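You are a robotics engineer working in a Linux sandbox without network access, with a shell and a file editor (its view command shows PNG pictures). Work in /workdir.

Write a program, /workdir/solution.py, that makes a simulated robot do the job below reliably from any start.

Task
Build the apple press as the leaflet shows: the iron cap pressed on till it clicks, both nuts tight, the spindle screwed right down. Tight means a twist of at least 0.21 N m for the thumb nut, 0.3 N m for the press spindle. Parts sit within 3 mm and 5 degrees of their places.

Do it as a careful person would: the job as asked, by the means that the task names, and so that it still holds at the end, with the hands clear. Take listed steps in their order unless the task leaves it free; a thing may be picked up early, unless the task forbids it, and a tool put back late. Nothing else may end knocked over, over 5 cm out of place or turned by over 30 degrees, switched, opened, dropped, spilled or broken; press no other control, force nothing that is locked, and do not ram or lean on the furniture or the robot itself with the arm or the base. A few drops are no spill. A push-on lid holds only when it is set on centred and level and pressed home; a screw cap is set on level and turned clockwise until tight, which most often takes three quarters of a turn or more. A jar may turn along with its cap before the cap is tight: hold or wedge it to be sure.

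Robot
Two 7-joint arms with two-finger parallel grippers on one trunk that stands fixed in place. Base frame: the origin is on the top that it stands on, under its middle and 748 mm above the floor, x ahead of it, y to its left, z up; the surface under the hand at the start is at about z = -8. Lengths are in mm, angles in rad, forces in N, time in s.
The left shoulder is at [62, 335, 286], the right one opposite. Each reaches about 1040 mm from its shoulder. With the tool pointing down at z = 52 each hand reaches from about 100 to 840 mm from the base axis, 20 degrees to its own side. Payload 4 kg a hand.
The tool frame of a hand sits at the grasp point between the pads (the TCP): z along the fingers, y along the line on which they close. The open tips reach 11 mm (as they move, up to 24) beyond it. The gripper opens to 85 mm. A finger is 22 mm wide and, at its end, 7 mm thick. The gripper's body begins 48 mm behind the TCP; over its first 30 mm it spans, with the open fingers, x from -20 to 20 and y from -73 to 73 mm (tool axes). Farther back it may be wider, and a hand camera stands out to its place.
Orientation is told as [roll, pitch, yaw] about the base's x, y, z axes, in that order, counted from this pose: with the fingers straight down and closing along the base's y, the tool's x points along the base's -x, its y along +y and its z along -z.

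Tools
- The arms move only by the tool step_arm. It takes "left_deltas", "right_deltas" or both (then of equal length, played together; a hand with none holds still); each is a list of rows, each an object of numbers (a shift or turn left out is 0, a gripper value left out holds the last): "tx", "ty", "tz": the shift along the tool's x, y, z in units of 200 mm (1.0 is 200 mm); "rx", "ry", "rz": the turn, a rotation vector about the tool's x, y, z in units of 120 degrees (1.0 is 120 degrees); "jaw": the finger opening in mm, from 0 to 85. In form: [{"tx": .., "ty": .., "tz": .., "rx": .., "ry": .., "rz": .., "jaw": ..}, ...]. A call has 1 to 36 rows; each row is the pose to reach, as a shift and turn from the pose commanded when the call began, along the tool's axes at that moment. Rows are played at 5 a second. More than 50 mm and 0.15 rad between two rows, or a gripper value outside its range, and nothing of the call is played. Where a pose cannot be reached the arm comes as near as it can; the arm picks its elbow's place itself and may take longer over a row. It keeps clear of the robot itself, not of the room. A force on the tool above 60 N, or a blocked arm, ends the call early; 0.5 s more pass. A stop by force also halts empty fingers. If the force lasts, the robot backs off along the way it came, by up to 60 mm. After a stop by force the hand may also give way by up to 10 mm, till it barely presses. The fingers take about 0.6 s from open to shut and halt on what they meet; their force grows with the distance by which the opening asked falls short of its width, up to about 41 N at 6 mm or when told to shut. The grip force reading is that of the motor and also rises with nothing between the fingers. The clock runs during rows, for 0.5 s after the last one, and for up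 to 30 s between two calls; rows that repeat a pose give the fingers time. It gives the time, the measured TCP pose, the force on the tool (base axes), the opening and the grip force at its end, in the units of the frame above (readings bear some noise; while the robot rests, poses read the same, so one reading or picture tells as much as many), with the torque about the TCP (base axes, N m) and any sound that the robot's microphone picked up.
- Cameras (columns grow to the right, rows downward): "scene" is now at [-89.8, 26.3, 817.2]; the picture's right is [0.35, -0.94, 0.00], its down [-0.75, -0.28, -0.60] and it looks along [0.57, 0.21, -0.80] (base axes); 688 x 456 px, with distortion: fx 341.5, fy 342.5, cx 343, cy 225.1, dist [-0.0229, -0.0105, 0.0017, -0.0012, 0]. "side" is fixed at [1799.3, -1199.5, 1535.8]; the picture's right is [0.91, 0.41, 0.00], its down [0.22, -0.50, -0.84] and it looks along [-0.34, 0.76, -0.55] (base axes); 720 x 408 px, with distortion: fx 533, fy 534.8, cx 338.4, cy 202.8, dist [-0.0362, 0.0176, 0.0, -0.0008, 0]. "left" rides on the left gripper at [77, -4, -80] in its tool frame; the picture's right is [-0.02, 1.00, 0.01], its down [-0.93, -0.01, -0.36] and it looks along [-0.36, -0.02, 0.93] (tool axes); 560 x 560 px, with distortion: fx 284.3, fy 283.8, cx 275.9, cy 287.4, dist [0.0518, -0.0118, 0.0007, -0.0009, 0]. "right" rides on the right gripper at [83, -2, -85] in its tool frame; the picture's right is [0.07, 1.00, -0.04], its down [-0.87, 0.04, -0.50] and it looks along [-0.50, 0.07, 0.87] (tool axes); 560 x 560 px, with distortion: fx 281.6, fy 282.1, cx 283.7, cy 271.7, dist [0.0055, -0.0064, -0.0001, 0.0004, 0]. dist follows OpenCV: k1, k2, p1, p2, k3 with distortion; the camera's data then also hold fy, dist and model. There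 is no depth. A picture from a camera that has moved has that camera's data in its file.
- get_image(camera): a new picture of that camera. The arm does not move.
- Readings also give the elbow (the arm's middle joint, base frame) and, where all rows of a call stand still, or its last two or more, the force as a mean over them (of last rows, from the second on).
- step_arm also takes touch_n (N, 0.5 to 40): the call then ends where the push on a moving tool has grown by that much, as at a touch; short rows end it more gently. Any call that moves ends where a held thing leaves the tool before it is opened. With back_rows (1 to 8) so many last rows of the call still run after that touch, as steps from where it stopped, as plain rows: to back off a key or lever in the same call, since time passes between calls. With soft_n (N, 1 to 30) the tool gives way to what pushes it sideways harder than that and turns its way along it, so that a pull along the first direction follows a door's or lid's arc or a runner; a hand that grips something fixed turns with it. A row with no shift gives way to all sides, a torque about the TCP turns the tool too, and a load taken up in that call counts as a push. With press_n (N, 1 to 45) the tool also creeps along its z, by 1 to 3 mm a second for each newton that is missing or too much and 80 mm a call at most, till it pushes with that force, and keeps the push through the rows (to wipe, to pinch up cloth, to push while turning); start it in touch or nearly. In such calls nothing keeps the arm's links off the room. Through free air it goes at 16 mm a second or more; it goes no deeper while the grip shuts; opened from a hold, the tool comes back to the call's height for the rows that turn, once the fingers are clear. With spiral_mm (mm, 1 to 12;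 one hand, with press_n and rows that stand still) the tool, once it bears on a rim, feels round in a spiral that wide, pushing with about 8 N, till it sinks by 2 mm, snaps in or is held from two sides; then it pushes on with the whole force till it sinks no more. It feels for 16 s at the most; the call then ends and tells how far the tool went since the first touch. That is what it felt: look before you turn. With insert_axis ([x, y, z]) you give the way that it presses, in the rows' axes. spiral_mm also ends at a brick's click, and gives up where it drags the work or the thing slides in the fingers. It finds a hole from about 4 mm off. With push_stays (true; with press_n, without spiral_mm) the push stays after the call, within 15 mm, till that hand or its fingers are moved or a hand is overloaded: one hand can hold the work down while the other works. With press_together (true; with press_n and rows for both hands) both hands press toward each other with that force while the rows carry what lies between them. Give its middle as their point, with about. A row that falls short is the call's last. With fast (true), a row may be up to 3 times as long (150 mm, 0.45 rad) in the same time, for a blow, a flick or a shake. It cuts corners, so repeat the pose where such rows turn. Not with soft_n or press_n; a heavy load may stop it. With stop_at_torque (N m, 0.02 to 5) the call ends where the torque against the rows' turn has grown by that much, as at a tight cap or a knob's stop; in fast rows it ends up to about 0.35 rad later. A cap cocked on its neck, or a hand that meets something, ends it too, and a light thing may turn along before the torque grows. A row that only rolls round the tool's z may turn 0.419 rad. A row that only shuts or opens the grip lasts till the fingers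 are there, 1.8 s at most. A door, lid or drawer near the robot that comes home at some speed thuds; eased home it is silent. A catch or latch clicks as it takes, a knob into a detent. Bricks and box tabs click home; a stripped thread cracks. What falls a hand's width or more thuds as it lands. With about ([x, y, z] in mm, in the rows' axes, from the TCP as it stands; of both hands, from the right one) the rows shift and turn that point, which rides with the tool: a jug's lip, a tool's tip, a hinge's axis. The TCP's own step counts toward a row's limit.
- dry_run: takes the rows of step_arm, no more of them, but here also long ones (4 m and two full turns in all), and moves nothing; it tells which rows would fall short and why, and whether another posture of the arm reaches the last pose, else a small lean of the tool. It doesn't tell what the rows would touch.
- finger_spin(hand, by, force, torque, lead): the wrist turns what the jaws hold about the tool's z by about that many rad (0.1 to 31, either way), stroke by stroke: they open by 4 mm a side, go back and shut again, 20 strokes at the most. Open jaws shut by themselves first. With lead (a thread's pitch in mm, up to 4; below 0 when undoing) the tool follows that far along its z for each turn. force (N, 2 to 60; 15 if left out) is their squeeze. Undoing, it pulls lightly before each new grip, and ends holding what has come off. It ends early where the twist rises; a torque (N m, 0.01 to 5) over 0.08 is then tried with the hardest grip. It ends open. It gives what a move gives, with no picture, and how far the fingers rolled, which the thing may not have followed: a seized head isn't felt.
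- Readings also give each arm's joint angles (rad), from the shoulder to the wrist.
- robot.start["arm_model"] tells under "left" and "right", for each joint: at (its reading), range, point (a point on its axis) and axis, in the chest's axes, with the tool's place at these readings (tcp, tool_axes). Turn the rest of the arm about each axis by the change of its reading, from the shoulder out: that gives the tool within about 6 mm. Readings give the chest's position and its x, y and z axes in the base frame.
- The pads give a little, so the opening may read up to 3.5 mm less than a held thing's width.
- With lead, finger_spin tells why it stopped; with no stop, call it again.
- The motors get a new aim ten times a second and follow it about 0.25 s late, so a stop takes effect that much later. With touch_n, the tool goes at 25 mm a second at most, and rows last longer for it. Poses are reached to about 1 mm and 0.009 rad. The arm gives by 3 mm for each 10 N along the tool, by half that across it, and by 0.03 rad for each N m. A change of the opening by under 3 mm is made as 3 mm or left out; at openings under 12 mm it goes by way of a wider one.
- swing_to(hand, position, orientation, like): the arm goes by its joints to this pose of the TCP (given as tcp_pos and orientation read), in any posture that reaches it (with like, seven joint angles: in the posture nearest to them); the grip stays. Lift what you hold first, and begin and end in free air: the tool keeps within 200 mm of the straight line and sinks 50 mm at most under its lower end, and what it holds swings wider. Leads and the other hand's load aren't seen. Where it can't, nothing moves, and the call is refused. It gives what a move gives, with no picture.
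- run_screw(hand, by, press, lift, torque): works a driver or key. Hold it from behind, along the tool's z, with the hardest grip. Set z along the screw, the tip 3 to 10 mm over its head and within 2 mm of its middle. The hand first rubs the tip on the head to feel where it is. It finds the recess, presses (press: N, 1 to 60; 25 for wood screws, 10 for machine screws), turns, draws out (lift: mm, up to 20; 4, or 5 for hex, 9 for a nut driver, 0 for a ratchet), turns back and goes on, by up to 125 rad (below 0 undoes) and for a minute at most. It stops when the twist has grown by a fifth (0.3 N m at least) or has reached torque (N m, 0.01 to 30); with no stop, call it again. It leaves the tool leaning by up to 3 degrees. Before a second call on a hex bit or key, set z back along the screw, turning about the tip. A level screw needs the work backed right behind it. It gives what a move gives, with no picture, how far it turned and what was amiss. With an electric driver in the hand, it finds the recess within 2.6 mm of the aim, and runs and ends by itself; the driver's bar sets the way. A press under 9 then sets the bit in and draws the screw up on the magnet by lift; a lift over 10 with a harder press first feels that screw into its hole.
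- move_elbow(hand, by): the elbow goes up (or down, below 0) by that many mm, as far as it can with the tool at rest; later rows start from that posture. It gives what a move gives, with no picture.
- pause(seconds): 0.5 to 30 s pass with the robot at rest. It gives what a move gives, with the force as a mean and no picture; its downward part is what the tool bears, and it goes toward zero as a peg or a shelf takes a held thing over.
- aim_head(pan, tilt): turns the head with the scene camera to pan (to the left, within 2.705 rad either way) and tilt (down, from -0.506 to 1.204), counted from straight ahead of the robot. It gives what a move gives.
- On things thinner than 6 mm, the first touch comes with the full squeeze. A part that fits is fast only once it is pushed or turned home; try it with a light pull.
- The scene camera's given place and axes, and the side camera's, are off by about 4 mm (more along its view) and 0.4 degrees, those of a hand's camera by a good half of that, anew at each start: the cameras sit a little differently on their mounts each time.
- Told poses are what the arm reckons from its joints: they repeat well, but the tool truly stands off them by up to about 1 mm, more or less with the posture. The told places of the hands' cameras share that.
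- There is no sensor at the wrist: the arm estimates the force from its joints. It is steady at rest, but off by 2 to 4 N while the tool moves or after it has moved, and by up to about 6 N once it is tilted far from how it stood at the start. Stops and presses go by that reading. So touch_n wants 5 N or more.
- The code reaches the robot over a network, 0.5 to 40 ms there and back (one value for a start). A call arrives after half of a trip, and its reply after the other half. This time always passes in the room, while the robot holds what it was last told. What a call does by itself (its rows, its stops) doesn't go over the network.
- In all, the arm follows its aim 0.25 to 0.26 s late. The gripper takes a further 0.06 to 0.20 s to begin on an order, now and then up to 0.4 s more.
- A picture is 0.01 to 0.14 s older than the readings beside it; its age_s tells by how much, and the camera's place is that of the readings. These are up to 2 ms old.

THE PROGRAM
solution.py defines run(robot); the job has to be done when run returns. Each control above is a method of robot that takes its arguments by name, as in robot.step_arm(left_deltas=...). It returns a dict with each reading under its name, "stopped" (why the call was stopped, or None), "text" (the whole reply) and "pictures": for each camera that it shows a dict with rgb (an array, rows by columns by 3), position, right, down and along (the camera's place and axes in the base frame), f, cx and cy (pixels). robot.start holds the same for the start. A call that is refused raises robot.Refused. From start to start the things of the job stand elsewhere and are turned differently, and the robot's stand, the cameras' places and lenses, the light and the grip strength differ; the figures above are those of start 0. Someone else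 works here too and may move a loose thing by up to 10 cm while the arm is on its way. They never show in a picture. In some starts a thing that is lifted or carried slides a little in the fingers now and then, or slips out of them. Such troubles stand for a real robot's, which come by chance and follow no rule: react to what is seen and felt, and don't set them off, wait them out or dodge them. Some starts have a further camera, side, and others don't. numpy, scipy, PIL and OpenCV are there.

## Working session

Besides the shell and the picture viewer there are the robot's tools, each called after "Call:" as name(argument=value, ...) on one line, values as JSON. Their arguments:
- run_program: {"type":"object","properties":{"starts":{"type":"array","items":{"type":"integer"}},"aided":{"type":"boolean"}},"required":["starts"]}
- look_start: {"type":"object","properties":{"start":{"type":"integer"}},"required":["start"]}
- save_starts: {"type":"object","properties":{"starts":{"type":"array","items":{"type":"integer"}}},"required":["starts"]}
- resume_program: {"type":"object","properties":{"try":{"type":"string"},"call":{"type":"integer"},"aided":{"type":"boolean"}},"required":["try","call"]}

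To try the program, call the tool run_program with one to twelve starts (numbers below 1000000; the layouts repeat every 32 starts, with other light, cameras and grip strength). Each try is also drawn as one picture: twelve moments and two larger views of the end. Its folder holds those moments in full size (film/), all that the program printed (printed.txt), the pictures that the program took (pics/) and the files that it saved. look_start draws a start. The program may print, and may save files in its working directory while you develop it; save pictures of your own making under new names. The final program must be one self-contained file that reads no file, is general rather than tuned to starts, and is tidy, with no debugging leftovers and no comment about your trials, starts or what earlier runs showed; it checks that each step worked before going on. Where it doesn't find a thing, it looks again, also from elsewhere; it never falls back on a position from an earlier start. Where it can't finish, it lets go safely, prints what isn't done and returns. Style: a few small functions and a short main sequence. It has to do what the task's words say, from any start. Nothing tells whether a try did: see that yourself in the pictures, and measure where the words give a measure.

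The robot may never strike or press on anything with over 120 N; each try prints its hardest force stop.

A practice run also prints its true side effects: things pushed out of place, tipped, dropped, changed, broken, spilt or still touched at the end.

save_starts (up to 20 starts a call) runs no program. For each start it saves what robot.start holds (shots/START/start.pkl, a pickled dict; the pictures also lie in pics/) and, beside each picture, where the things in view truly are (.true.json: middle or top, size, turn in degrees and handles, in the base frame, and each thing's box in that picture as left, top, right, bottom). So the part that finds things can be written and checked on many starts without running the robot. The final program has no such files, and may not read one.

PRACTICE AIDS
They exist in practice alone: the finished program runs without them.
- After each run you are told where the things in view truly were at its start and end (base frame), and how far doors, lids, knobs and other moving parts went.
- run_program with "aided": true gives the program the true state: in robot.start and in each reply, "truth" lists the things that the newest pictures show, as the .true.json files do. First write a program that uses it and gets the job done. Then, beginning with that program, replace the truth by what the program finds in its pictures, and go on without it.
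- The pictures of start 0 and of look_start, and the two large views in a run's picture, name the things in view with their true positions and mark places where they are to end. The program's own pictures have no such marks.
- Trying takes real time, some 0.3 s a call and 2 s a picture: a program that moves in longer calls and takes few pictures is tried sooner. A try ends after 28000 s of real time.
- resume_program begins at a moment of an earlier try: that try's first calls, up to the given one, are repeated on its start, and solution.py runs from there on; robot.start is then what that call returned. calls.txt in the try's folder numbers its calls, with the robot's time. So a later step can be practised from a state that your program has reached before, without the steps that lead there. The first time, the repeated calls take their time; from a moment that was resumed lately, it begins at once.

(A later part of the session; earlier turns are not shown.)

```bash
cd /workdir && cat src/c_vision.py src/d_arm.py
```

```text
# ---------------------------------------------------------------- fitting models to pictures

class View:
    """An undistorted picture with its camera's pose and the hand that blocks a part of it."""

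    def __init__(self, picture, mount_error=np.eye(4), hand=None):
        self.focal = np.array([picture["f"], picture.get("fy", picture["f"])])
        self.centre = np.array([picture["cx"], picture["cy"]])
        self.size = np.array(picture["rgb"].shape[1::-1])
        lens = np.r_[np.c_[np.diag(self.focal), self.centre], [Z]]
        maps = cv2.initUndistortRectifyMap(lens, np.array(picture.get("dist", [0.0] * 5)), None, lens,
                                           tuple(self.size), cv2.CV_32FC1)
        image = cv2.remap(picture["rgb"].astype(np.float32), *maps, cv2.INTER_CUBIC, borderMode=cv2.BORDER_REPLICATE)
        self.image = cv2.GaussianBlur(image, (0, 0), 0.7)
        self.pose = frame(picture["position"], picture["along"], picture["right"]) @ mount_error
        self.hand = hand and Shape(hand.poses[:12], hand.half[:12] + 1.5, hand.bore[:12], hand.edges)

    @property
    def eye(self):
        return self.pose[:3, 3]

    def pixels(self, points):
        p = (points - self.eye) @ self.pose[:3, :3]
        return self.centre + self.focal * p[..., :2] / np.maximum(p[..., 2:], 1e-3)

    def shows(self, points, *blockers):
        pixels = self.pixels(points)
        shown = ((pixels > 10) & (pixels < self.size - 11)).all(1)
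        for shape in (self.hand, *blockers):
            if shape is not None and shown.any():
                for some in np.array_split(np.flatnonzero(shown), len(points) // 2000 + 1):
                    shown[some] = ~shape.hides(points[some], self.eye)
        return shown

    def edges_of(self, shape, blockers=None):
        edges = shape.outline(self.eye)
        return edges[self.shows(edges[:, :3], shape, blockers)]


def sample(image, pixels, how=cv2.INTER_LINEAR):
    return cv2.remap(image, pixels.astype(np.float32), None, how, borderMode=cv2.BORDER_REPLICATE)


def grain(image, blur):
    """Per pixel, the direction of the edges nearby as a complex number of twice their angle, 0 to 1 long."""
    gx, gy = (cv2.Scharr(image, -1, *order, scale=1 / 32) for order in ((1, 0), (0, 1)))
    xx, yy, xy = ((a * b).sum(2) for a, b in ((gx, gx), (gy, gy), (gx, gy)))
    field = np.dstack([yy - xx, -2 * xy]) / (xx + yy + 30)[..., None]
    return cv2.GaussianBlur(field, (0, 0), blur)


def edge_matches(view, edges, reach):
    """For each edge point: the pixels that it moves across its edge per mm, and the picture's edges there."""
    points = edges[:, :3]
    pixels = view.pixels(points)
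    along = unit(view.pixels(points + edges[:, 3:] * 0.1) - pixels)
    across = along[:, ::-1] * (1, -1)
    slopes = np.stack([((view.pixels(points + axis * 0.1) - pixels) * across).sum(1) * 10 for axis in (X, Y, Z)], 1)
    steps = np.arange(-reach - 1, reach + 1.1, 0.5)
    probes = pixels[:, None] + across[:, None] * steps[:, None]
    left, middle, right = (sample(view.image, probes + along[:, None] * k, cv2.INTER_CUBIC) for k in (-1, 0, 1))
    profile = (left + middle + right) / 3
    rise, skew = norm(profile[:, 2:] - profile[:, :-2], axis=2), norm(right - left, axis=2)[:, 2:-2] / 2
    before, peak, after = rise[:, :-2], rise[:, 1:-1], rise[:, 2:]
    offsets = steps[2:-2] + (0.25 * (after - before) / np.maximum(2 * peak - before - after, 1e-6)).clip(-1, 1)
    strength = ((peak > before) & (peak >= after)) * peak ** 2 / (peak ** 2 + 8 * skew ** 2 + 30)
    return slopes, offsets, strength


def best_step(slopes, offsets, strength, so_far, reach):
    """The change of the unknowns, in units of their spread, that lays the model's edges on the picture's."""
    step = np.zeros(slopes.shape[1])
    for blur in np.geomspace(reach / 2, reach / 4, 8):
        weight = strength * np.exp(-0.5 * ((offsets - (slopes @ step)[:, None]) / blur) ** 2)
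        weight /= (weight.sum(1, keepdims=True) + 0.3) * 4 * blur ** 2
        step = np.linalg.solve(slopes.T @ (slopes * weight.sum(1)[:, None]) + np.eye(len(step)),
                               slopes.T @ (weight * offsets).sum(1) - so_far)
    return step


def twist_slopes(slopes, points, pivot):
    """The slopes for a shift along and a turn about the pivot's axes."""
    return np.hstack([slopes @ pivot[:3, :3], np.cross(points - pivot[:3, 3], slopes) @ pivot[:3, :3]])


def about(pivot, step):
    return pivot @ nudged(np.eye(4), step) @ inv(pivot)


def fit(shape, pose, views, spread, blockers=None, pivot=None, reaches=(5, 3, 2)):
    """The pose near this one that suits the views best; spread tells how far it may be off at the pivot."""
    pivot = shift(*pose[:3, 3]) if pivot is None else pivot
    spread, so_far = np.asarray(spread, float), np.zeros(6)
    for reach in reaches:
        placed, rows = shape.at(about(pivot, so_far * spread) @ pose), []
        for view in views:
            edges = view.edges_of(placed, blockers)
            if len(edges):
                slopes, offsets, strength = edge_matches(view, edges, reach)
                rows.append((twist_slopes(slopes, edges[:, :3], pivot) * spread, offsets, strength))
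        if rows:
            so_far += best_step(*map(np.vstack, zip(*rows)), so_far, reach)
    return about(pivot, so_far * spread) @ pose


def support(shape, views, blockers=None):
    """The share of the shape's visible edge points that the views bear out, and their number."""
    found = [np.zeros(0)]
    for view in views:
        edges = view.edges_of(shape, blockers)
        if len(edges):
            slopes, offsets, strength = edge_matches(view, edges, 3)
            slack = np.hypot(0.7, 0.5 * norm(slopes, axis=1))[:, None]
            found.append((strength * np.exp(-0.5 * (offsets / slack) ** 2)).max(1))
    found = np.concatenate(found)
    return found.sum() / (len(found) + 5), len(found)


def best_fit(shape, poses, views, spread, blockers, pivot=None, trust=0.05):
    """The support and pose of the best of the fits from these poses; the others have to beat the first by trust."""
    fits = [fit(shape, pose, views, spread, blockers, pivot, (4, 2)) for pose in poses]
    scores = [support(shape.at(pose), views, blockers)[0] + trust * (pose is fits[0]) for pose in fits]
    pose = fit(shape, fits[np.argmax(scores)], views, spread, blockers, pivot, (3, 2))
    return support(shape.at(pose), views, blockers)[0], pose


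def calibrate(pose, size, views, doubt, reaches=(8, 6, 4, 3, 2, 2)):
    """Fits the press's pose and size with the error of the camera's mount; doubt is in mm, across and upward."""
    across, upward = doubt
    spread = np.r_[across, across, upward, 0, 0, across / 200, across / 400, 2, 2, 4, 0.005, 0.005, 0.005]
    so_far, error = np.zeros(13), np.eye(4)
    for reach in reaches:
        rows = []
        for view in views:
            edges = view.edges_of(PRESS.at(pose, size))
            slopes, offsets, strength = edge_matches(view, edges, reach)
            points = edges[:, :3]
            slopes = np.c_[twist_slopes(slopes, points, shift(*pose[:3, 3])),
                           (slopes * (points - pose[:3, 3])).sum(1), -twist_slopes(slopes, points, view.pose)]
            rows.append((slopes * spread, offsets, strength))
        step = best_step(*map(np.vstack, zip(*rows)), so_far, reach)
        so_far += step
        step *= spread
        pose, size, change = nudged(pose, step), size * (1 + step[6]), nudged(np.eye(4), step[7:])
        error = error @ change
        for view in views:
            view.pose = view.pose @ change
    return pose, size, error


def plane_grid(area, half, cell):
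    xs, ys = (np.arange(-h, h + 0.1, cell) for h in half)
    return carry(area, np.dstack([*np.meshgrid(xs, ys), np.zeros((len(ys), len(xs)))]))


def grain_on(grid, views):
    """The edge directions that the views agree on in the plane of the grid."""
    total, count = 0, 0
    for view in views:
        coarse = grid[::4, ::4]
        shown = view.shows(coarse.reshape(-1, 3)).reshape(coarse.shape[:2]).astype(np.float32)
        shown = cv2.resize(shown, grid.shape[1::-1])[..., None]
        total = total + grain(sample(view.image, view.pixels(grid)), 0.8) * shown
        count = count + shown
    return total / (count + 0.7)


def candidates(shape, views, area, half, headings, most, cell=1.5):
    """The scores and poses in the area where the shape's outline from above shows best in the views."""
    above = 1e5 * Z + (3, 2, 0)
    edges = shape.outline(above)
    edges = edges[~shape.hides(edges[:, :3], above) & (np.abs(edges[:, 5]) < 0.5)]
    covered = (norm(edges[:, None, :2] - edges[:, :2], axis=2) < 1) & (edges[:, None, 2] < edges[:, 2] - 1)
    edges = edges[~covered.any(1)]
    levels = np.round((edges[:, 2] - edges[:, 2].max()) / 10)
    grid = plane_grid(area, half, cell)
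    fields = {level: grain_on(grid + Z * edges[levels == level, 2].mean(), views) for level in np.unique(levels)}
    radius = int(norm(edges[:, :2], axis=1).max() / cell) + 2
    best, best_heading = np.zeros((2, *grid.shape[:2]), np.float32)
    for heading in headings:
        score = 0
        for level, field in fields.items():
            turned = carry_edges(turn(Z * heading), edges[levels == level])
            columns, rows = (np.round(turned[:, :2] / cell).astype(int) + radius).T
            angles = 2 * np.arctan2(turned[:, 4], turned[:, 3])
            for channel, weights in enumerate((np.cos(angles), np.sin(angles))):
                kernel = np.zeros((2 * radius + 1,) * 2, np.float32)
                np.add.at(kernel, (rows, columns), weights / len(edges))
                score += cv2.filter2D(field[..., channel], -1, kernel, borderType=cv2.BORDER_CONSTANT)
        best, best_heading = np.maximum(score, best), np.where(score > best, heading, best_heading)
    peaks = np.argwhere(best == cv2.dilate(best, np.ones((7, 7), np.uint8)))
    peaks = peaks[np.argsort(-best[tuple(peaks.T)])[:most]]
    return [(best[r, c], frame(grid[r, c], Z, area[:3, 0]) @ turn(Z * best_heading[r, c])) for r, c in peaks]


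def greenest_spot(views):
    """Where the views show the most of the press's dark green over the table."""
    grid = plane_grid(shift(500, 0, 40), (400, 650), 5)
    total = 0
    for view in views:
        shown = view.shows(grid.reshape(-1, 3)).reshape(grid.shape[:2])
        red, green, blue = np.log(sample(view.image, view.pixels(grid)).clip(0) + 8).transpose(2, 0, 1)
        total = total + np.minimum(green - red + 0.05, blue - red + 0.2).clip(0, 0.3) * (green > blue) * shown
    total = cv2.blur(total, (25, 25))
    return grid[np.unravel_index(total.argmax(), total.shape)]


# ---------------------------------------------------------------- arms

UPPER_ARM, FOREARM, HAND = 421.0, 314.4, 309.6


class Arm:
    """One arm.  A stance is its wrist's radius, bearing and height, the tool's axis and the wrist's roll."""

    def __init__(self, robot, side):
        self.robot, self.side = robot, side
        joints = robot.start["arm_model"][side]["point"]
        self.shoulder = np.r_[joints[0][:2], joints[1][2]] + robot.start["chest position"]
        self.mount_error, self.offset, self.heard_click = np.eye(4), np.zeros(3), False
        self.held, self.hold, self.grip = None, None, None
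        self.note(robot.start)
        self.jaw = min(self.opening, 85)
        self.mount = inv(self.pose) @ View(robot.start["pictures"][side]).pose

    def note(self, reply):
        read = {name: np.array(reply[f"{self.side}_{name}"])
                for name in ("tcp_pos", "orientation", "force", "torque", "opening", "elbow")}
        self.pose = shift(*read["tcp_pos"] + self.offset)
        self.pose[:3, :3] = Rotation.from_euler("xyz", read["orientation"]).as_matrix() * (-1, 1, -1)
        self.force, self.torque, self.elbow = read["force"], read["torque"], read["elbow"]
        self.opening, self.reply = float(read["opening"]), reply
        self.heard_click |= bool(re.search("heard.*(snap|click)", reply["text"]))
        return reply

    def is_at(self, pose, slack):
        off = between(self.pose, pose)
        return max(norm(off[:3]), 170 * norm(off[3:])) < slack

    def rows(self, poses):
        steps = (between(np.eye(4), inv(self.pose) @ pose) / np.repeat([200, 120 * DEG], 3) for pose in poses)
        return [dict(zip(("tx", "ty", "tz", "rx", "ry", "rz"), step.tolist()), jaw=float(self.jaw)) for step in steps]

    def play(self, poses, **options):
        for first in range(0, len(poses), 36):
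            batch = poses[first:first + 36]
            self.note(self.robot.step_arm(**{f"{self.side}_deltas": self.rows(batch)}, **options))
            if self.held and (self.opening < 1 or "left the tool" in (self.reply["stopped"] or "")):
                part, self.held = self.held, None
                raise Failed(f"the {part.kind} slipped out of the fingers")
            if self.reply["stopped"] or not self.is_at(batch[-1], 12):
                break
        return self.reply

    def slide(self, goal, pace=20.0, **options):
        """Moves straight to the goal, by pace mm a row."""
        step = between(self.pose, goal)
        count = int(max(norm(step[:3]), 330 * norm(step[3:])) / pace) + 1
        return self.play([nudged(self.pose, step * (k + 1) / count) for k in range(count)], **options)

    def lift(self, height, pace=20.0, **options):
        return self.slide(shift(z=height) @ self.pose, pace, **options)

    def creep(self, place, heights):
        """Brings what it holds down toward the place in steps, each of which makes up for what it was off by."""
        self.slide(shift(z=heights[0]) @ place @ inv(self.hold))
        for height in heights[1:]:
            off = between(self.pose @ self.hold, shift(z=height) @ place)
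            self.slide(nudged(self.pose @ self.hold, off * (0.7, 0.7, 1, 0, 0, 0.7)) @ inv(self.hold))

    def roll(self, angle, pitch=0.0, **options):
        """Turns the hand clockwise about its own axis, along a thread of this pitch.  Returns the twist on it."""
        angles = np.linspace(0, angle, int(abs(angle) / (0.14 if pitch else 0.2)) + 2)[1:]
        self.play([self.pose @ turn(Z * a) @ shift(z=a * pitch / (2 * PI)) for a in angles], **options)
        return self.torque[2]

    def set_jaw(self, opening):
        self.jaw = np.clip(opening, 0, 85)
        self.play([self.pose])

    def press(self, force, rows=4, **options):
        """Bears straight down with this force."""
        return self.play([self.pose] * rows, press_n=force, **options)

    def view(self):
        picture = self.robot.get_image(camera=self.side)["pictures"][self.side]
        picture["position"] = picture["position"] + self.offset
        return View(picture, self.mount_error, hand_shape(self.opening).at(self.pose))

    def body(self):
        """The hand with what it holds."""
        hand = hand_shape(max(self.opening, self.jaw))
        return join(hand, self.held.shape.at(self.hold)) if self.held else hand

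    def elbow_for(self, wrist):
        span = norm(wrist - self.shoulder)
        ahead = unit(wrist - self.shoulder)
        along = (UPPER_ARM ** 2 - FOREARM ** 2 + span ** 2) / (2 * span)
        return self.shoulder + ahead * along + unit(Z - ahead * ahead[2]) * np.sqrt(max(UPPER_ARM ** 2 - along ** 2, 0))

    def unrolled(self, wrist, axis):
        """The tool's pose with the last joint in the middle of its range."""
        return frame(wrist + HAND * axis, axis, wrist - self.elbow_for(wrist))

    def stance(self, pose):
        axis = pose[:3, 2]
        wrist = pose[:3, 3] - HAND * axis
        x, y = (wrist - self.shoulder)[:2]
        rolled = pose[:3, 0] @ self.unrolled(wrist, axis)[:3, :3]
        bearing = np.arctan2(y, x)
        return np.r_[np.hypot(x, y), bearing, wrist[2], axis @ turn(Z * bearing)[:3, :3],
                     np.arctan2(rolled[1], rolled[0])]

    def pose_at(self, stance):
        swung = turn(Z * stance[1])[:3, :3]
        wrist = self.shoulder * (1, 1, 0) + swung[:, 0] * stance[0] + Z * stance[2]
        return self.unrolled(wrist, swung @ unit(stance[3:6])) @ turn(Z * stance[6])

    def leeway(self, stance):
        """About how many mm the stance is from the end of the arm's reach; below 0 beyond it."""
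        wrist = self.shoulder * (1, 1, 0) + (stance[0], 0, stance[2])
        span, forearm, axis = norm(wrist - self.shoulder), unit(wrist - self.elbow_for(wrist)), unit(stance[3:6])
        bend, hinge = np.arccos(np.clip(forearm @ axis, -1, 1)), unit(np.cross(forearm, axis))
        return min(728 - span, span - 265, stance[0] - 190,
                   200 * min(2.0 - bend, bend - 0.3, hinge[1] + 0.3, 2.9 - abs(stance[6])))

    def reaches(self, pose):
        return self.leeway(self.stance(pose)) > 0

    def clearance(self, pose, body, room):
        """How near the body at this pose, or the arm behind it, comes to the room."""
        wrist = carry(pose, -HAND * Z)
        elbow = self.elbow_for(wrist)
        links = np.vstack([np.linspace(self.shoulder, elbow, 16)[4:], np.linspace(elbow, wrist, 10)])
        return min(gap(body.at(pose), room), room.distance(links).min() - 45)

    def raised(self, stance, height):
        """The stance with the TCP at least this high, drawn in or out as far as the reach asks."""
        stance = stance + np.eye(7)[2] * max(0, height - self.pose_at(stance)[2, 3])
        while self.leeway(stance) < 0 and abs(stance[0] - 380) > 10:
            stance[0] += 10 * np.sign(380 - stance[0])
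        return stance

    def leg(self, a, b, pace):
        """Stances from a to b, in steps that move no point of the hand by much more than pace."""
        turned = abs(b[1] - a[1]) + abs(b[6] - a[6]) + 2 * norm(b[3:6] - a[3:6])
        length = norm((b - a)[:3] * (1, max(a[0], b[0]), 1)) + 130 * turned
        return np.linspace(a, b, int(length / pace) + 2)

    def leg_is_free(self, a, b, body, room, need):
        stances, k = self.leg(a, b, 4), 0
        while k < len(stances):
            clear = self.clearance(self.pose_at(stances[k]), body, room)
            if clear < need or self.leeway(stances[k]) < min(self.leeway(a), self.leeway(b), 0) - 4:
                return False
            k += max(2, int((clear - need / 2) / 4))
        return True

    def way_up(self, pose, height, body, room):
        """Stances that lead from the pose up to the height: straight, or after a step up, back or aside."""
        start, clear = self.stance(pose), self.clearance(pose, body, room)
        need = min(14, 0.6 * clear, clear - 1)
        for length, direction in ((0, Z), *itertools.product((50, 100, 160), (Z, -pose[:3, 2], X, -X, Y, -Y))):
            step = self.stance(shift(*length * direction) @ pose)
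            way = [start, step, self.raised(step, height)]
            if (self.leeway(step) >= min(self.leeway(start), 0)
                    and all(self.leg_is_free(a, b, body, room, need) for a, b in zip(way, way[1:]))):
                return way
        return None

    def route(self, goal, body, room, hazards):
        """The corners of a free way up, across and down to the goal; if it can be, across above the hazards."""
        ends, lowest = (self.pose, goal), min(self.pose[2, 3], goal[2, 3])
        heights = np.arange(lowest, max(lowest + 1, 470), 25)
        for across, height in itertools.product(((join(room, hazards), 18), (room, 6)), heights):
            if self.leg_is_free(*(self.raised(self.stance(end), height) for end in ends), body, *across):
                up, down = (self.way_up(end, height, body, room) for end in ends)
                if up and down and self.leg_is_free(up[-1], down[-1], body, *across):
                    return up + down[::-1]
        raise Failed("no free way for the arm")

    def follow(self, corners, **options):
        """Goes through the corners with the elbow kept on top, and tells whether it got to the last."""
        poses = [self.pose]
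        for a, b in zip(corners, corners[1:]):
            if not np.allclose(a, b) or b is corners[-1]:
                fine = [self.pose_at(stance) for stance in self.leg(a, b, 2)]
                for pose in fine:
                    step, left = between(poses[-1], pose), norm(pose[:3, 3] - fine[-1][:3, 3])
                    if norm(step[:3]) > min(44, 12 + left) or norm(step[3:]) > 0.113:
                        poses.append(pose)
                poses.append(fine[-1])
        tilted = np.cumsum(norm(np.diff(np.array(poses)[:, :3, 2], axis=0), axis=1)) // 0.35
        for stretch in np.split(np.array(poses[1:]), np.flatnonzero(np.diff(tilted)) + 1):
            if self.play(stretch, **options)["stopped"]:
                raise Failed(self.reply["stopped"])
            if not self.is_at(stretch[-1], 12):
                return False
            if not self.is_at(stretch[-1], 3):
                self.slide(stretch[-1])
            self.raise_elbow()
            if not self.is_at(stretch[-1], 3.5):
                return False
        return True

    def raise_elbow(self):
        sag = self.elbow_for(carry(self.pose, -HAND * Z))[2] - self.elbow[2]
        if sag > 15:
            self.note(self.robot.move_elbow(hand=self.side, by=float(sag)))
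            sag2 = self.elbow_for(carry(self.pose, -HAND * Z))[2] - self.elbow[2]
            if sag > 50 or sag2 > 15: log("elbow", round(sag), round(sag2), *extra(self.reply))

    def straighten(self):
        """Goes up into a posture with the elbow on top and the wrist in the middle of its range."""
        if self.pose[2, 3] < 370:
            self.lift(370 - self.pose[2, 3], 40)
        bearing = self.stance(self.pose)[1]
        pose = self.pose_at(np.r_[400, bearing, 700, -Z, 0])
        angles = Rotation.from_matrix(pose[:3, :3] * (-1, 1, -1)).as_euler("xyz")
        like = [float(-np.sign(self.shoulder[1]) * bearing), 0.3, 0, 1.3, 0, 1.5, 0]
        self.note(self.robot.swing_to(hand=self.side, position=pose[:3, 3].tolist(), orientation=angles.tolist(),
                                      like=like))
```

```bash
cd /workdir && cat src/e1_bench.py src/e1b_fallen.py
```

```text
# ---------------------------------------------------------------- the bench

class Part:
    def __init__(self, kind, pose, size, score=1.0):
        self.kind, self.pose, self.score, self.shape = kind, pose, score, SHAPES[kind].at(np.eye(4), size)
        self.centre = self.shape.edges[:, :3].mean(0)
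        self.built_in, self.studied = False, False

    def middle(self, pose=None):
        return carry(self.pose if pose is None else pose, self.centre)

    def end_for_end(self, pose):
        return pose @ shift(z=self.shape.edges[:, 2].max()) @ turn(X * PI)

    def sits(self, pose, place):
        """Whether the part at this pose is as near to its place as the job asks."""
        return norm(self.middle(pose) - self.middle(place)) < 2.8 and pose[2, 2] > np.cos(4.5 * DEG)

    def has_entered(self, place):
        """Whether the part sits in its place, or on the thread that leads there."""
        if self.kind not in THREADS:
            return self.sits(self.pose, place)
        x, y, z = self.middle() - self.middle(place)
        return np.hypot(x, y) < 8 and -4 < z < THREADS[self.kind].length + 4 and self.pose[2, 2] > np.cos(7 * DEG)


class Bench:
    """What is known of the press and its parts, and the arms that work among them, one at a time."""

    def __init__(self, robot):
        self.robot = robot
        self.arms = [Arm(robot, side) for side in ("left", "right")]
        self.press, self.board, self.size = None, None, 1.0
        self.parts, self.refuted, self.tried, self.wary = [], [], [], False
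        self.first_views, self.first_things = [], None

    def spot(self, x=0.0, y=0.0, z=0.0):
        """The pose of a place given in the press's frame at size 1."""
        return self.press @ shift(*np.multiply((x, y, z), self.size))

    def on_board(self, x=0.0, y=0.0, z=0.0):
        return self.board @ shift(*np.multiply((x, y, z), self.size))

    def assembly(self):
        """The press as far as it is built."""
        return join(PRESS.at(self.press, self.size), *(p.shape.at(p.pose) for p in self.parts if p.built_in))

    def move_press(self, pose):
        """Notes that the press, which stands loose, is now at this place on the board."""
        change = frame(np.r_[pose[:2, 3], self.press[2, 3]], Z, pose[:3, 0]) @ inv(self.press)
        self.press = change @ self.press
        for part in self.parts:
            if part.built_in:
                part.pose = change @ part.pose

    def things(self, without=None):
        return join(PRESS.at(self.press, self.size), FIXTURES.at(self.board, self.size),
                    *(p.shape.at(p.pose) for p in self.parts if p not in (without, self.arm.held)))

    def has_room(self, part, pose, margin):
        """Whether the part at this pose keeps this far from the other things, apart from a holder it stands in."""
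        shape, others = part.shape.at(pose), self.things(part)
        if part.kind in HOLDERS and pose[2, 2] > 0.9:
            others = join(PRESS.at(self.press, self.size), *(p.shape.at(p.pose) for p in self.parts if p is not part))
        return gap(shape, others, abs(margin) + 1) > margin and np.median(others.distance(core(shape))) > 1

    def off_press(self, point):
        return norm(point[:2] - self.press[:2, 3])

    def part_in(self, kind, place):
        return next((part for part in self.parts if part.kind == kind and part.has_entered(place)), None)

    def ground(self):
        return join(BOARD, TABLE).at(self.board, self.size)

    def surroundings(self):
        """The arms' feet, and the space behind the board, where the leaflet leans."""
        feet = [tube(55, 0, 270).at(shift(*arm.shoulder[:2])) for arm in self.arms]
        slope = box((100, 1000, 290), (-50, -380, 145)).at(shift(-180) @ turn(Y * -25 * DEG))
        return join(*feet, join(slope, box((150, 1000, 262), (-375, -380, 131))).at(self.board))

    def room(self):
        if self.press is None:
            return box((3000, 3000, 420))
        return join(self.surroundings(), self.ground(), self.things())

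    def hazards(self):
        """Where a part may have come to stand unseen: anywhere on the table, and in the beam."""
        table = box((3000, 3000, 250))
        if any(part.built_in and part.kind == "beam" for part in self.parts):
            return join(table, tube(45, 0, 265).at(self.press))
        return table

    def travel(self, goal, arm=None):
        """Goes to the goal by a free way; after a mishap it comes down there slowly, ready to stop at a touch."""
        arm = arm or self.arm
        for prepare in (arm.raise_elbow, arm.raise_elbow, arm.straighten):
            prepare()
            corners = arm.route(goal, arm.body(), self.room(), self.hazards())
            if arm.follow(corners[:4]) and arm.follow(corners[3:], touch_n=15) if self.wary else arm.follow(corners):
                return
            say(arm, "travel off", goal)
        raise Failed("the arm did not get there")

    def park(self, arm):
        self.travel(arm.pose_at(np.r_[370, np.sign(arm.shoulder[1]) * 1.15, 650, -Z, arm.stance(arm.pose)[6]]), arm)

    def use(self, arm):
        if arm is not self.arm:
            self.park(self.arm)
            self.arm = arm

    def viewpoint(self, arm, target, eye):
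        """A free pose in reach from which the arm's camera sees the target, and how far it is from the eye."""
        body, room, roll = arm.body(), join(self.room(), self.hazards()), arm.stance(arm.pose)[6]
        easy = arm.shoulder + unit((eye - arm.shoulder) * (1, 1, 0)) * 420 + 120 * Z
        for share in np.arange(0, 1.01, 0.1):
            place, options = eye + (easy - eye) * share, []
            for spin, nod in itertools.product(np.arange(0, 2 * PI, PI / 8), (0, -0.3)):
                pose = frame(place, target - place, Y) @ turn(Z * spin) @ turn(X * nod) @ inv(arm.mount)
                stance = arm.stance(pose)
                if arm.leeway(stance) > 0:
                    options.append((np.arccos(-pose[2, 2]) + 0.1 * abs(stance[6] - roll) - nod, pose))
            for _, pose in sorted(options, key=lambda option: option[0]):
                if arm.clearance(pose, body, room) > 20:
                    return pose, norm(place - eye)
        return None, np.inf

    def look(self, target, eye, any_arm=False):
        options = [(*self.viewpoint(arm, target, eye), arm) for arm in (self.arms if any_arm else [self.arm])]
        pose, _, arm = min(options, key=lambda option: option[1] + 120 * (option[2] is not self.arm))
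        if pose is None:
            raise Failed("no place to look from")
        self.use(arm)
        arm.jaw = 85
        self.travel(pose)
        return arm.view()

    def circle_press(self):
        sights = [((20, 110, 30), (-90, 90, 300)), ((20, -110, 30), (-90, -90, 320)), ((30, 0, 30), (20, -60, 380)),
                  ((40, -100, 30), (150, -90, 300)), ((40, 100, 30), (150, 90, 260))]
        return [self.look(self.on_board(*target)[:3, 3], self.on_board(*eye)[:3, 3]) for target, eye in sights]

    def look_round(self, aside=(0, 0, 0)):
        sights = [((-30, 300), (-80, 260, 330)), ((40, 380), (60, 420, 300)), ((100, 240), (140, 240, 300))]
        return [self.look(self.on_board(x, side * y)[:3, 3], self.on_board(u, side * v, w)[:3, 3] + aside, any_arm=True)
                for side in (-1, 1) for (x, y), (u, v, w) in sights[::-side]]

    def first_view_like(self, view):
        """The first survey's view from the same place, by the same camera if it can be."""
        near = [first for first in self.first_views if norm(first.eye - view.eye) < 25]
        return min(near, key=lambda first: any(first.focal != view.focal), default=None)

    def touch(self, point, force=6):
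        """Sets the shut fingers down on a point between the posts, and returns the height at which they bear."""
        arm, tips = self.arm, shift(z=tip_reach(0))
        goal = max((frame(point, -Z, side * self.press[:3, 0]) @ inv(tips) for side in (1, -1)),
                   key=lambda pose: arm.leeway(arm.stance(pose)))
        arm.jaw = 0
        self.travel(shift(z=15) @ goal)
        arm.slide(shift(z=-12) @ goal, 3, touch_n=6)
        arm.press(force, 6)
        return (arm.pose @ tips)[2, 3]


# ---------------------------------------------------------------- finding what has fallen

def moved(shape, other):
    """The solids of the shape that the other lacks, a little swollen."""
    gone = norm(shape.poses[:, None, :3, 3] - other.poses[:, :3, 3], axis=2).min(1) > 2.5
    return Shape(shape.poses[gone], shape.half[gone] + 3, shape.bore[gone] * 0.8, ())


class Change:
    """What a view shows that the first survey did not, apart from the things that are known to have moved."""

    def __init__(self, bench, view):
        earlier = bench.first_view_like(view)
        pixels = np.dstack(np.meshgrid(*(np.arange(0, n, 2) for n in view.size)))
        rays = np.insert((pixels - view.centre) / view.focal, 2, 1, axis=2) @ view.pose[:3, :3].T
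        ground = view.eye + rays * (view.eye[2] - bench.board[2, 3]) / np.maximum(-rays[..., 2:], 0.1)
        then, now, points = bench.first_things, bench.things(), ground.reshape(-1, 3)
        known = view.shows(points, moved(now, then)) & earlier.shows(points, moved(then, now))
        known = known.reshape(ground.shape[:2])
        new, old = (np.log(sample(v.image, v.pixels(ground)).clip(0) + 20.0) for v in (view, earlier))
        ratio = cv2.GaussianBlur(new - old, (0, 0), 1) - np.median((new - old)[known], 0)
        size = norm(ratio - 0.8 * ratio.mean(2, keepdims=True), axis=2)
        self.view, self.map = view, np.float32(np.dstack([known * (size / 0.1 - 0.5).clip(0, 1), known]))
        self.distances = self.edge_distances((size > 0.07) | ~known)

    def edge_distances(self, mask):
        """For each of eight directions, how far each pixel is from an edge near the mask that runs that way."""
        image = self.view.image
        mask = cv2.resize(cv2.dilate(np.uint8(mask), None), image.shape[1::-1])
        edges = cv2.Canny(cv2.convertScaleAbs(image), 15, 30, L2gradient=True) * mask > 0
        ways = unit(grain(image, 0.7))
        return np.float16([cv2.distanceTransform(np.uint8(~edges | (ways @ (np.cos(a), np.sin(a)) < 0.75)),
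                                                 cv2.DIST_L2, 3) for a in np.arange(8) * PI / 4])

    def nearness(self, points, directions, reach):
        """For points on edges, how near a new edge of their direction runs, from 0 to 1."""
        pixels = self.view.pixels(points)
        ahead = self.view.pixels(points + directions) - pixels
        way = np.rint(np.arctan2(ahead[..., 1], ahead[..., 0]) * 8 / PI).astype(int) % 8
        pixels = np.rint(pixels.clip(0, self.view.size - 1)).astype(int)
        return np.exp(-self.distances[way, pixels[..., 1], pixels[..., 0]] / reach)


def novelty(changes, points):
    """For a grid of points, how well the views agree that something has come there, from 0 to 1."""
    total = sum(sample(change.map, change.view.pixels(points) / 2) for change in changes)
    return (total[..., 0] + 0.3) / (total[..., 1] + 1.5)


def changed_spots(bench, changes):
    """The places that have changed the most, on the table or up on the press, and how much."""
    spots = np.zeros((0, 4))
    for height in np.arange(-7, 210, 10):
        low = height < 70
        layer = plane_grid(bench.on_board(34 * low, 0, height), (290, 560) if low else (110, 120), 4)
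        spots = np.r_[spots, np.dstack([layer, cv2.blur(novelty(changes, layer), (3, 3))]).reshape(-1, 4)]
        spots = spots[np.argsort(-spots[:, 3])[:12000]]
    return spots[:, :3], spots[:, 3]


def outline_samples(shape, rng):
    """Some of the shape's edges and of its tubes' flanks, as rows of point, direction and radius."""
    rows = [np.insert(shape.edges, 6, 0, axis=1)]
    for pose, half in zip(shape.poses[shape.bore >= 0], shape.half[shape.bore >= 0]):
        axis = line(*carry(pose, [-half * Z, half * Z]))
        rows += [np.insert(axis, 6, radius, axis=1) for radius in (half[0], -half[0])] * 2
    return rng.permutation(np.vstack(rows))[:60]


def tumbled_poses(part, changes, spot, count):
    """Poses of any attitude round the spot in which the part suits the new edges: the survivors of a random search."""
    rng = np.random.default_rng(0)
    changes = sorted((c for c in changes if c.view.shows(spot[None])[0]), key=lambda c: norm(c.view.eye - spot))[:6]
    arms, directions, radii = np.split(outline_samples(part.shape.at(shift(*-part.centre)), rng), [3, 6], axis=1)

    def score(turns, middles):
        points, ways = arms @ turns + middles[:, None], directions @ turns
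        flanks = [points + radii * unit(np.cross(ways, points - change.view.eye)) for change in changes]
        nearness = sum(change.nearness(flank, ways, 3) for change, flank in zip(changes, flanks))
        return (nearness * (0.5 + novelty(changes, points))).mean(1)

    turns = Rotation.random(3000, rng).as_matrix()
    middles = spot - (rng.choice(arms, (3000, 1)) @ turns)[:, 0] * rng.random((3000, 1)) + rng.normal(0, 4, (3000, 3))
    scores = score(turns, middles)
    for _ in range(130):
        kept = np.argsort(-scores)[:max(int(0.93 * len(scores)), 60)]
        turns, middles, scores = turns[kept], middles[kept], scores[kept]
        steps = rng.normal(0, 1, (len(kept), 6)) * rng.choice((0.3, 1, 3, 7), (len(kept), 1))
        spins = steps[:, 3:] / np.sqrt((arms ** 2).sum(1).mean() - (arms ** 2).mean(0))
        trial = Rotation.from_rotvec(spins).as_matrix() @ turns, middles + steps[:, :3]
        gains = score(*trial) - scores
        turns[gains > 0], middles[gains > 0] = trial[0][gains > 0], trial[1][gains > 0]
        scores += gains.clip(0)
    poses = [frame(middles[k], turns[k, 2], turns[k, 0]) @ shift(*-part.centre) for k in np.argsort(-scores)]
    return [poses[k] for k in np.geomspace(1, len(poses), count).astype(int) - 1]
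```

```bash
cd /workdir && cat src/e2_search.py src/e3_survey.py
```

```text
# ---------------------------------------------------------------- finding the loose parts

def resting(shape, rotvec):
    """The pose of the shape when it is turned so and lies on the plane z = 0 with its middle over the origin."""
    points = carry(turn(rotvec), shape.edges[:, :3])
    return shift(*-(points.min(0) + points.max(0))[:2] / 2, -points[:, 2].min()) @ turn(rotvec)


def core(shape):
    """Points inside the shape's first solid."""
    a = np.linspace(0, 2 * PI, 16, endpoint=False)
    half = (shape.half[0] + max(shape.bore[0], 0) * (X + Y)) / 2
    return carry(shape.poses[0], np.c_[np.cos(a), np.sin(a), np.cos(3 * a + 0.5)] * half)


def tints(view, points, blockers=None):
    """Brightness, red over green and green over blue at the points, as logarithms; masked where they don't show."""
    red, green, blue = np.log(sample(view.image, view.pixels(points)[None])[0].clip(0) + 40).T
    hidden = np.repeat(~view.shows(points, blockers), 3)
    return np.ma.array(np.c_[(red + green + blue) / 3, red - green, green - blue], mask=hidden)


class Search:
    """A search for parts in a set of views."""

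    def __init__(self, bench, views, changes=()):
        self.bench, self.views, self.changes = bench, views, changes
        board = plane_grid(bench.on_board(34), (150, 370), 20).reshape(-1, 3)
        self.board = np.ma.median(np.ma.vstack([tints(view, board) for view in views]), 0)

    def colour_match(self, part, patches):
        """For each patch of points, how well its colour suits the part, from 0 to 1."""
        points, others = np.vstack(patches), self.bench.things(part)
        seen = np.ma.array([tints(view, points, others) for view in self.views])
        off = np.ma.median(seen.reshape(len(seen), len(patches), -1, 3), 2) - self.board - TINTS[part.kind]
        slack = np.abs(TINTS[part.kind]) * (0, 0.3, 0.4) + (0.6, 0.22, 0.28)
        return np.ma.median(1 / (1 + ((off / slack) ** 2).sum(2) ** 1.5), 0).filled(0)

    def likeness(self, part, poses):
        return self.colour_match(part, [carry(pose, core(part.shape)) for pose in poses])

    def credit(self, part, score, pose):
        """The score, less a share if the first survey showed the same there without such a part."""
        seen = [sample(c.map, c.view.pixels(carry(pose, core(part.shape)))[None] / 2)[0] for c in self.changes]
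        changed, known = np.reshape(seen, (-1, 2)).sum(0)
        return score * min(0.4 + (changed + 6) / (known + 10), 1)

    def settled(self, part, pose):
        """The pose, tilted and lowered till the part rests on the board or on the table beside it."""
        bench, middle, points = self.bench, part.middle(pose), carry(pose, part.shape.edges[:, :3])
        heights = points[:, 2] - bench.board[2, 3]
        beside = BOARD.at(bench.board, bench.size).distance(points - np.outer(heights + 1, Z)) > 0
        x, y, z = linprog(Z, (middle - points) * (1, 1, 0) - Z, heights + BOARD_THICKNESS * bench.size * beside,
                          bounds=[(-0.25, 0.25), (-0.25, 0.25), (None, None)]).x
        return about(shift(*middle), np.r_[0, 0, z, y, -x, 0]) @ pose

    def views_of(self, point):
        return sorted((v for v in self.views if v.shows(point[None])[0]), key=lambda v: norm(v.eye - point))[:6]

    def refined(self, part, pose, things, spread=(3, 3, 3, 0.1, 0.1, 0.1)):
        """The score and the pose of the part's best fit near this pose."""
        middle = (pose @ part.shape.poses[0])[:3, 3]
        views = self.views_of(middle)
        pose = fit(part.shape, pose, views, spread, things, shift(*middle), (7, 4, 2))
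        doubts = sum(kind == part.kind and norm(place - part.middle(pose)) < 5 for kind, place in self.bench.refuted)
        return support(part.shape.at(pose), views, things)[0] * self.likeness(part, [pose])[0] * 0.7 ** doubts, pose

    def right_way_round(self, part, pose, things):
        """The pose, or the same end for end if that is where the views show the part's foot."""
        def evidence(pose):
            if part.kind in HOLDERS and abs(pose[2, 2]) > 0.9:
                return pose[2, 2]
            marks = join(SHAPES[part.kind], edges=FOOT_MARKS[part.kind]).at(pose, self.bench.size)
            score, count = support(marks, self.views_of(part.middle(pose)), things)
            return (score - 0.25) * count

        return max(pose, self.refined(part, part.end_for_end(pose), things)[1], key=evidence)

    def polished(self, part, pose, things, tries):
        """Like refined, but it also tries so many other leans, and prefers a part that rests by itself."""
        best = self.refined(part, pose, things)
        for a in np.arange(tries) * 2.4:
            lean = about(shift(*(best[1] @ part.shape.poses[0])[:3, 3]), np.r_[0, 0, 0, np.cos(a), np.sin(a), 0] / 9)
            best = max(best, self.refined(part, lean @ best[1], things), key=lambda found: found[0])
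        if tries and part.kind in FOOT_MARKS:
            best = self.refined(part, self.right_way_round(part, best[1], things), things)
        rested = self.refined(part, self.settled(part, best[1]), things, (3, 3, 0.2, 0, 0, 0.1))
        return rested if rested[0] > best[0] - 0.1 else best

    def guesses(self, part, rotvec, drop, most):
        bench, rest = self.bench, resting(part.shape, rotvec)
        shape = part.shape.at(rest)
        sweep = 2 * PI if any(rotvec) else PI if part.kind in OBLONG else 0.01
        headings = np.arange(0, sweep, 3 / norm(shape.edges[:, :2], axis=1).max())
        scores, spots = zip(*candidates(shape, self.views, bench.on_board(34, 0, -drop), (290, 560), headings, 300))
        order = np.argsort(-np.multiply(scores, self.likeness(part, [spot @ rest for spot in spots])))
        clear = bench.surroundings().distance([spot[:3, 3] + 25 * Z for spot in spots]) > 10
        poses = (self.settled(part, spots[k] @ rest) for k in order if clear[k])
        return list(itertools.islice((pose for pose in poses if bench.has_room(part, pose, -4)), most))

    def fallen(self, part):
        """Poses in which the part may have come to lie, on or against other things, where the views have changed."""
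        points, scores = changed_spots(self.bench, self.changes)
        scores, poses = scores * self.colour_match(part, points[:, None]) ** 0.5, []
        for _ in range(6):
            spot = points[scores.argmax()]
            poses += tumbled_poses(part, self.changes, spot, 6)
            scores[norm(points - spot, axis=1) < 45] = 0
        return poses

    def add(self, kind, count, rests, hints, least):
        """Adds up to so many parts of this kind to the bench: resting in one of these ways, as hinted, or fallen."""
        bench, probe = self.bench, Part(kind, np.eye(4), self.bench.size)
        things, poses = bench.things(), hints + (self.fallen(probe) if self.changes else [])
        for rotvec, drop in itertools.product(rests, (0, 10)):
            poses += self.guesses(probe, rotvec, drop, 2 * count + 3)

        def ranked(found):
            return sorted((f for f in found if bench.has_room(probe, f[1], -3)), key=lambda f: -self.credit(probe, *f))

        found = ranked(self.refined(probe, pose, things) for pose in poses)[:3 * count + 1]
        for score, pose in ranked(self.polished(probe, f[1], things, 12 * (k < 2)) for k, f in enumerate(found)):
            if count and score > least and bench.has_room(probe, pose, -3):
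                bench.parts.append(Part(kind, pose, bench.size, score))
                count -= 1
                if kind != "stave" or score < 0.5 or not count: log("found", kind, round(score, 2), round(self.credit(probe, 1, pose), 2), probe.middle(pose).round(), pose[2, :3])


# ---------------------------------------------------------------- taking stock

def spot_press(bench):
    """Finds the press roughly, by its colour and then from above by its shape."""
    views = [View(bench.robot.start["pictures"][name]) for name in ("scene", "left", "right")]
    for eye in ((400, 300, 520), (450, 0, 520), None):
        spot, found = greenest_spot(views), []
        views = [bench.look(spot, spot + offset) for offset in ((60, 60, 340), (-60, 60, 340))]
        for height in (-3, 6, 15):
            for _, pose in candidates(PRESS.at(np.eye(4), 0.97), views, shift(*spot[:2], height), (200, 200),
                                      np.arange(0, 2 * PI, 3 * DEG), 1):
                trial = [copy.copy(view) for view in views]
                pose, size, _ = calibrate(pose, 0.97, trial, (20, 10), (6, 4, 3, 2))
                found.append((support(PRESS.at(pose, size), trial)[0], pose, size))
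        score, pose, size = max(found, key=lambda f: f[0])
        log("press spotted", round(score, 2))
        if score > 0.45:
            return pose, size, views
        if eye:
            views = [bench.look(np.multiply(eye, (1.3, 1, 0)), np.array(eye, float))]
    raise Failed("the press's base is not to be seen")


def find_press(bench):
    """Measures the press, its height by touch, and on it the errors of the cameras and arms.  Returns the views."""
    left, right = bench.arms
    right.straighten()
    bench.park(right)
    left.straighten()
    bench.press, bench.size, views = spot_press(bench)
    bench.board = bench.press
    views += bench.circle_press()
    bench.press, bench.size, first = calibrate(bench.press, bench.size, views, (20, 10))
    floor = bench.spot(z=FLOOR)[:3, 3]
    felt = shift(z=bench.touch(floor) - floor[2]) @ bench.press
    left.lift(30)
    log("seen z", round(bench.press[2, 3], 1))
    bench.press, bench.size, second = calibrate(felt, bench.size, views, (20, 0.01))
    bench.board, left.mount_error = bench.press, first @ second
    bench.use(right)
    more = bench.circle_press()
    seen, _, right.mount_error = calibrate(bench.press, bench.size, more, (0.2, 0.1))
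    right.offset = (bench.press - seen)[:3, 3]
    for thing in (right, *more):
        thing.pose = shift(*right.offset) @ thing.pose
    log("press", vec(bench.press), round(bench.size, 3), vec(left.mount_error), vec(right.mount_error), support(bench.assembly(), views), support(bench.assembly(), more))
    return views + more


def follow_press(bench, views):
    """Finds the press again if it has been moved."""
    shape = bench.assembly().at(inv(bench.press))
    poses = [bench.press]
    if support(bench.assembly(), views)[0] < 0.45:
        poses += [pose for _, pose in candidates(shape, views, bench.press, (260, 260), np.arange(-90, 90, 2) * DEG, 3)]
    poses = [fit(shape, pose, views, (3, 3, 0, 0, 0, 0.03), reaches=(7, 4, 2)) for pose in poses]
    bench.move_press(max(poses, key=lambda pose: support(shape.at(pose), views)[0]))


def take_stock(bench, views, lost="hoop", seated=None):
    """Brings the list of the loose parts into line with the views; it looks first for the kind that may be lost."""
    search, doubtful = Search(bench, views), []
    for part in [p for p in bench.parts if not p.built_in and p is not seated]:
        (score, part.pose), part.studied = search.polished(part, part.pose, bench.things(part), 0), False
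        if score < np.clip(0.8 * part.score, 0.33, 0.45):
            log("gone", part.kind, round(score, 2), part.middle())
            bench.parts.remove(part)
            doubtful.append(part)
    search.changes = [Change(bench, view) for view in views if bench.first_view_like(view)]
    for thorough, kind in itertools.product((False, True), sorted(TINTS, key=lambda kind: kind != lost)):
        missing = COUNTS.get(kind, 1) - sum(part.kind == kind for part in bench.parts)
        hints = [part.pose for part in doubtful if part.kind == kind]
        if missing > 0:
            rests = RESTS[kind][:None if thorough or hints or kind == "spindle" else 1]
            search.add(kind, missing, rests, hints, 0.2 if thorough else 0.27)
    if not bench.first_views:
        bench.first_views, bench.first_things = views, bench.things()
        for view in views:
            view.image = cv2.convertScaleAbs(view.image)
    dump(bench, views)


def sight_in_seat(bench, part, places, views):
    """The support and the pose of the part at the best of these places, where it may lean a little."""
    poses = [place @ turn(0.03 * lean) for place in places for lean in (0 * X, X, -X, Y, -Y)]
    return best_fit(part.shape, poses, views, (0.6, 0.6, 0.8, 0.015, 0.015, 0.03), bench.things(part))


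def mouth(kind, place):
    """Where a part is set down: in its place, or where its thread begins."""
    return shift(z=THREADS[kind].length) @ place if kind in THREADS else place


def find_in_seat(bench, kind, place, views):
    """Notes and returns the part that the views show in this place or on its thread, if there is one."""
    known = bench.part_in(kind, place)
    part = known or Part(kind, mouth(kind, place), bench.size)
    height = part.pose[2, 3] - place[2, 3] if kind in THREADS else 0
    places = [shift(z=height) @ place @ turn(Z * heading) for heading in (ROUND / 2 if kind == "spindle" else [0])]
    score, part.pose = sight_in_seat(bench, part, places, views)
    log("in seat?", vec(inv(place) @ part.pose), round(score, 2))
    if score < 0.42 or not part.has_entered(place):
        return None
    if not known:
        bench.parts.append(part)
    return part
```

```bash
cd /workdir && cat src/f1_planning.py
```

```text
# ---------------------------------------------------------------- planning

# A part begins to engage at the height lead over its seat, and may stop as far as slack over it when it is let down.
Seat = namedtuple("Seat", "pose lead slack", defaults=[2.5])
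Move = namedtuple("Move", "part arm grip seat")
LIFT, ABOVE = 32, 12


def slant(pose):
    return np.arccos(np.clip(-pose[2, 2], -1, 1))


def hover(tool):
    """Where the hand waits before a grip and goes after it: above, or behind if it lies too flat for that."""
    return shift(z=45) @ tool if slant(tool) < 0.9 else tool @ shift(z=-45)


def way_out(bench, part, pose):
    """The shift that draws the part out from under the press, so that it can be lifted."""
    away, press = unit((part.middle(pose) - bench.press[:3, 3]) * (1, 1, 0)), PRESS.at(bench.press, bench.size)
    for length in range(0, 130, 15):
        if all(gap(part.shape.at(shift(*length * away + z * Z) @ pose), press) > -1 for z in (10, 20, LIFT)):
            return length * away * 1.2
    return 0 * away


class Planner:
    """Chooses the arm and the grip with which to move a part."""

    def __init__(self, bench, part):
        self.bench, self.part, self.known = bench, part, {}
        self.things, self.ground = join(bench.surroundings(), bench.things(part)), bench.ground()

    def trouble(self, arm, grip, pose):
        """How cramped, far off and hard to see the grip on the part at this pose is."""
        tool, hand = pose @ grip.pose, hand_shape(grip.width).at(pose @ grip.pose)
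        leeway = min(arm.leeway(arm.stance(p)) for p in (tool, hover(tool), shift(z=45) @ tool))
        clear = leeway > 0 and gap(hand, self.ground, 3) > 0.4 and arm.clearance(tool, hand_shape(grip.free), self.things)
        if clear <= 0:
            return np.inf
        hidden = join(hand, self.things).hides(carry(pose, self.part.shape.edges[::4, :3]), (tool @ arm.mount)[:3, 3])
        failures = sum(used is arm and norm(between(tool, other) * np.repeat([1, 40], 3)) < 15
                       for used, other in self.bench.tried)
        return 10 / (leeway + 15) + 3 / (clear + 1.5) + hidden.mean() + 0.5 * failures ** 2

    def cost(self, arm, grip, pose):
        tool = pose @ grip.pose
        if slant(tool) > 1.6:
            return np.inf
        key = arm, grip.width, *tool.round(2).ravel()
            self.known[key] = self.trouble(arm, grip, pose)

    def is_possible(self, start, move):
        """Whether the hand fits round the part, sees it over the seat, and can come and go at both ends of the move."""
        (part, arm, grip, seat), room = move, join(self.things, self.ground)
        lifted = shift(*way_out(self.bench, part, start)[:2], LIFT) @ start
        ready = shift(z=seat.lead + ABOVE) @ seat.pose
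        hidden = self.things.hides(carry(ready, part.shape.edges[:, :3]), (ready @ grip.pose @ arm.mount)[:3, 3])
        empty, loaded = hand_shape(grip.free), join(hand_shape(grip.width), part.shape.at(inv(grip.pose)))
        ends = ((hover(start @ grip.pose), empty), (lifted @ grip.pose, loaded),
                (ready @ grip.pose, loaded), (hover(seat.pose @ grip.pose), empty))
        return hidden.mean() < 0.4 and gap(hand_shape(grip.width + 3).at(grip.pose), part.shape, 3) > 0.5 and all(
            arm.reaches(pose) and arm.clearance(pose, body, room) > -2 and arm.way_up(pose, 330, body, room)
            for pose, body in ends)

    def best(self, start, seats):
        """The best way to take the part from start to one of the seats in one grip, if there is any."""
        bench, part = self.bench, self.part
        headings = FACES if part.kind in OBLONG and part.kind not in THREADS else ROUND
        seats = [seat._replace(pose=seat.pose @ turn(Z * heading)) for seat in seats for heading in headings]
        ups, options = np.array([start[2, :3], *(seat.pose[2, :3] for seat in seats)]), grips(part.kind, bench.size)
        slants = np.arccos(np.clip(-np.array([grip.pose[:3, 2] for grip in options]) @ ups.T, -1, 1))
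        awkward = slants[:, 0] + slants[:, 1:].min(1, initial=np.inf) + [grip.cost for grip in options]
        least, best = np.inf, None
        for k, arm in itertools.product(np.argsort(awkward), bench.arms):
            total = awkward[k] + 0.25 * (arm is not bench.arm)
            if total < least and (total := total + self.cost(arm, options[k], start)) < least:
                totals = [total + self.cost(arm, options[k], seat.pose) for seat in seats]
                for n in np.argsort(totals)[:3]:
                    move = Move(part, arm, options[k], seats[n])
                    if totals[n] < least and self.is_possible(start, move):
                        least, best = totals[n], move
        return best


def free_spots(bench, part, count):
    """Clear spots on the board with room for the part, as near as can be to where both arms reach."""
    grid = plane_grid(bench.on_board(34), (130, 350), 15).reshape(-1, 3)
    things = bench.things(part)
    room = np.min([things.distance(grid + Z * z) for z in (5, 30)], 0)
    need = min(norm(np.ptp(part.shape.edges[:, :3], axis=0)) / 2 + 12, 0.8 * room.max())
    spots = []
    for point in sorted(grid[room > need], key=lambda point: norm(point - 520 * X)):
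        if all(norm(point - other) > 90 for other in spots):
            spots.append(point)
    return [shift(*point) for point in spots[:count]]


def stations(bench, part, rotvec):
    """The seats in which the part, turned so, can be put down to take it anew."""
    if part.kind in HOLDERS and not any(rotvec):
        seats = [Seat(bench.on_board(*holder.poses[0, :2, 3], 3) @ turn(Z * PI / 2), 2 * holder.half[0, 2], 6)
                 for holder in HOLDERS[part.kind]]
    else:
        headings = ROUND[::2] if any(rotvec) else ROUND[:10:2] if part.kind in OBLONG else [0]
        seats = [Seat(spot @ turn(Z * heading) @ resting(part.shape, rotvec), 0, 6)
                 for spot in free_spots(bench, part, 3) for heading in headings]
    return [seat for seat in seats if bench.has_room(part, seat.pose, 8)]


def next_move(bench, parts, seat):
    """The move that brings one of the parts to the seat or nearer to it, and whether it is the last."""
    goals, rests, planners = [seat], RESTS[parts[0].kind], [Planner(bench, part) for part in parts]
    for stops in range(len(rests) + 1):
        if stops:
            onward = (s for s in stations(bench, parts[0], rests[stops - 1]) if planners[0].best(s.pose, goals))
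            goals = goals + list(itertools.islice(onward, 10))
        for planner, part in zip(planners, parts):
            starts = (part.pose, part.end_for_end(part.pose)) if part.kind in REVERSIBLE else [part.pose]
            for start in sorted(starts, key=lambda pose: -pose[2, 2]):
                if move := planner.best(start, goals):
                    part.pose = start
                    return move, stops == 0
    bench.refuted += [(part.kind, part.middle()) for part in parts]
    raise Failed(f"the {parts[0].kind} cannot be gripped where it lies")
```

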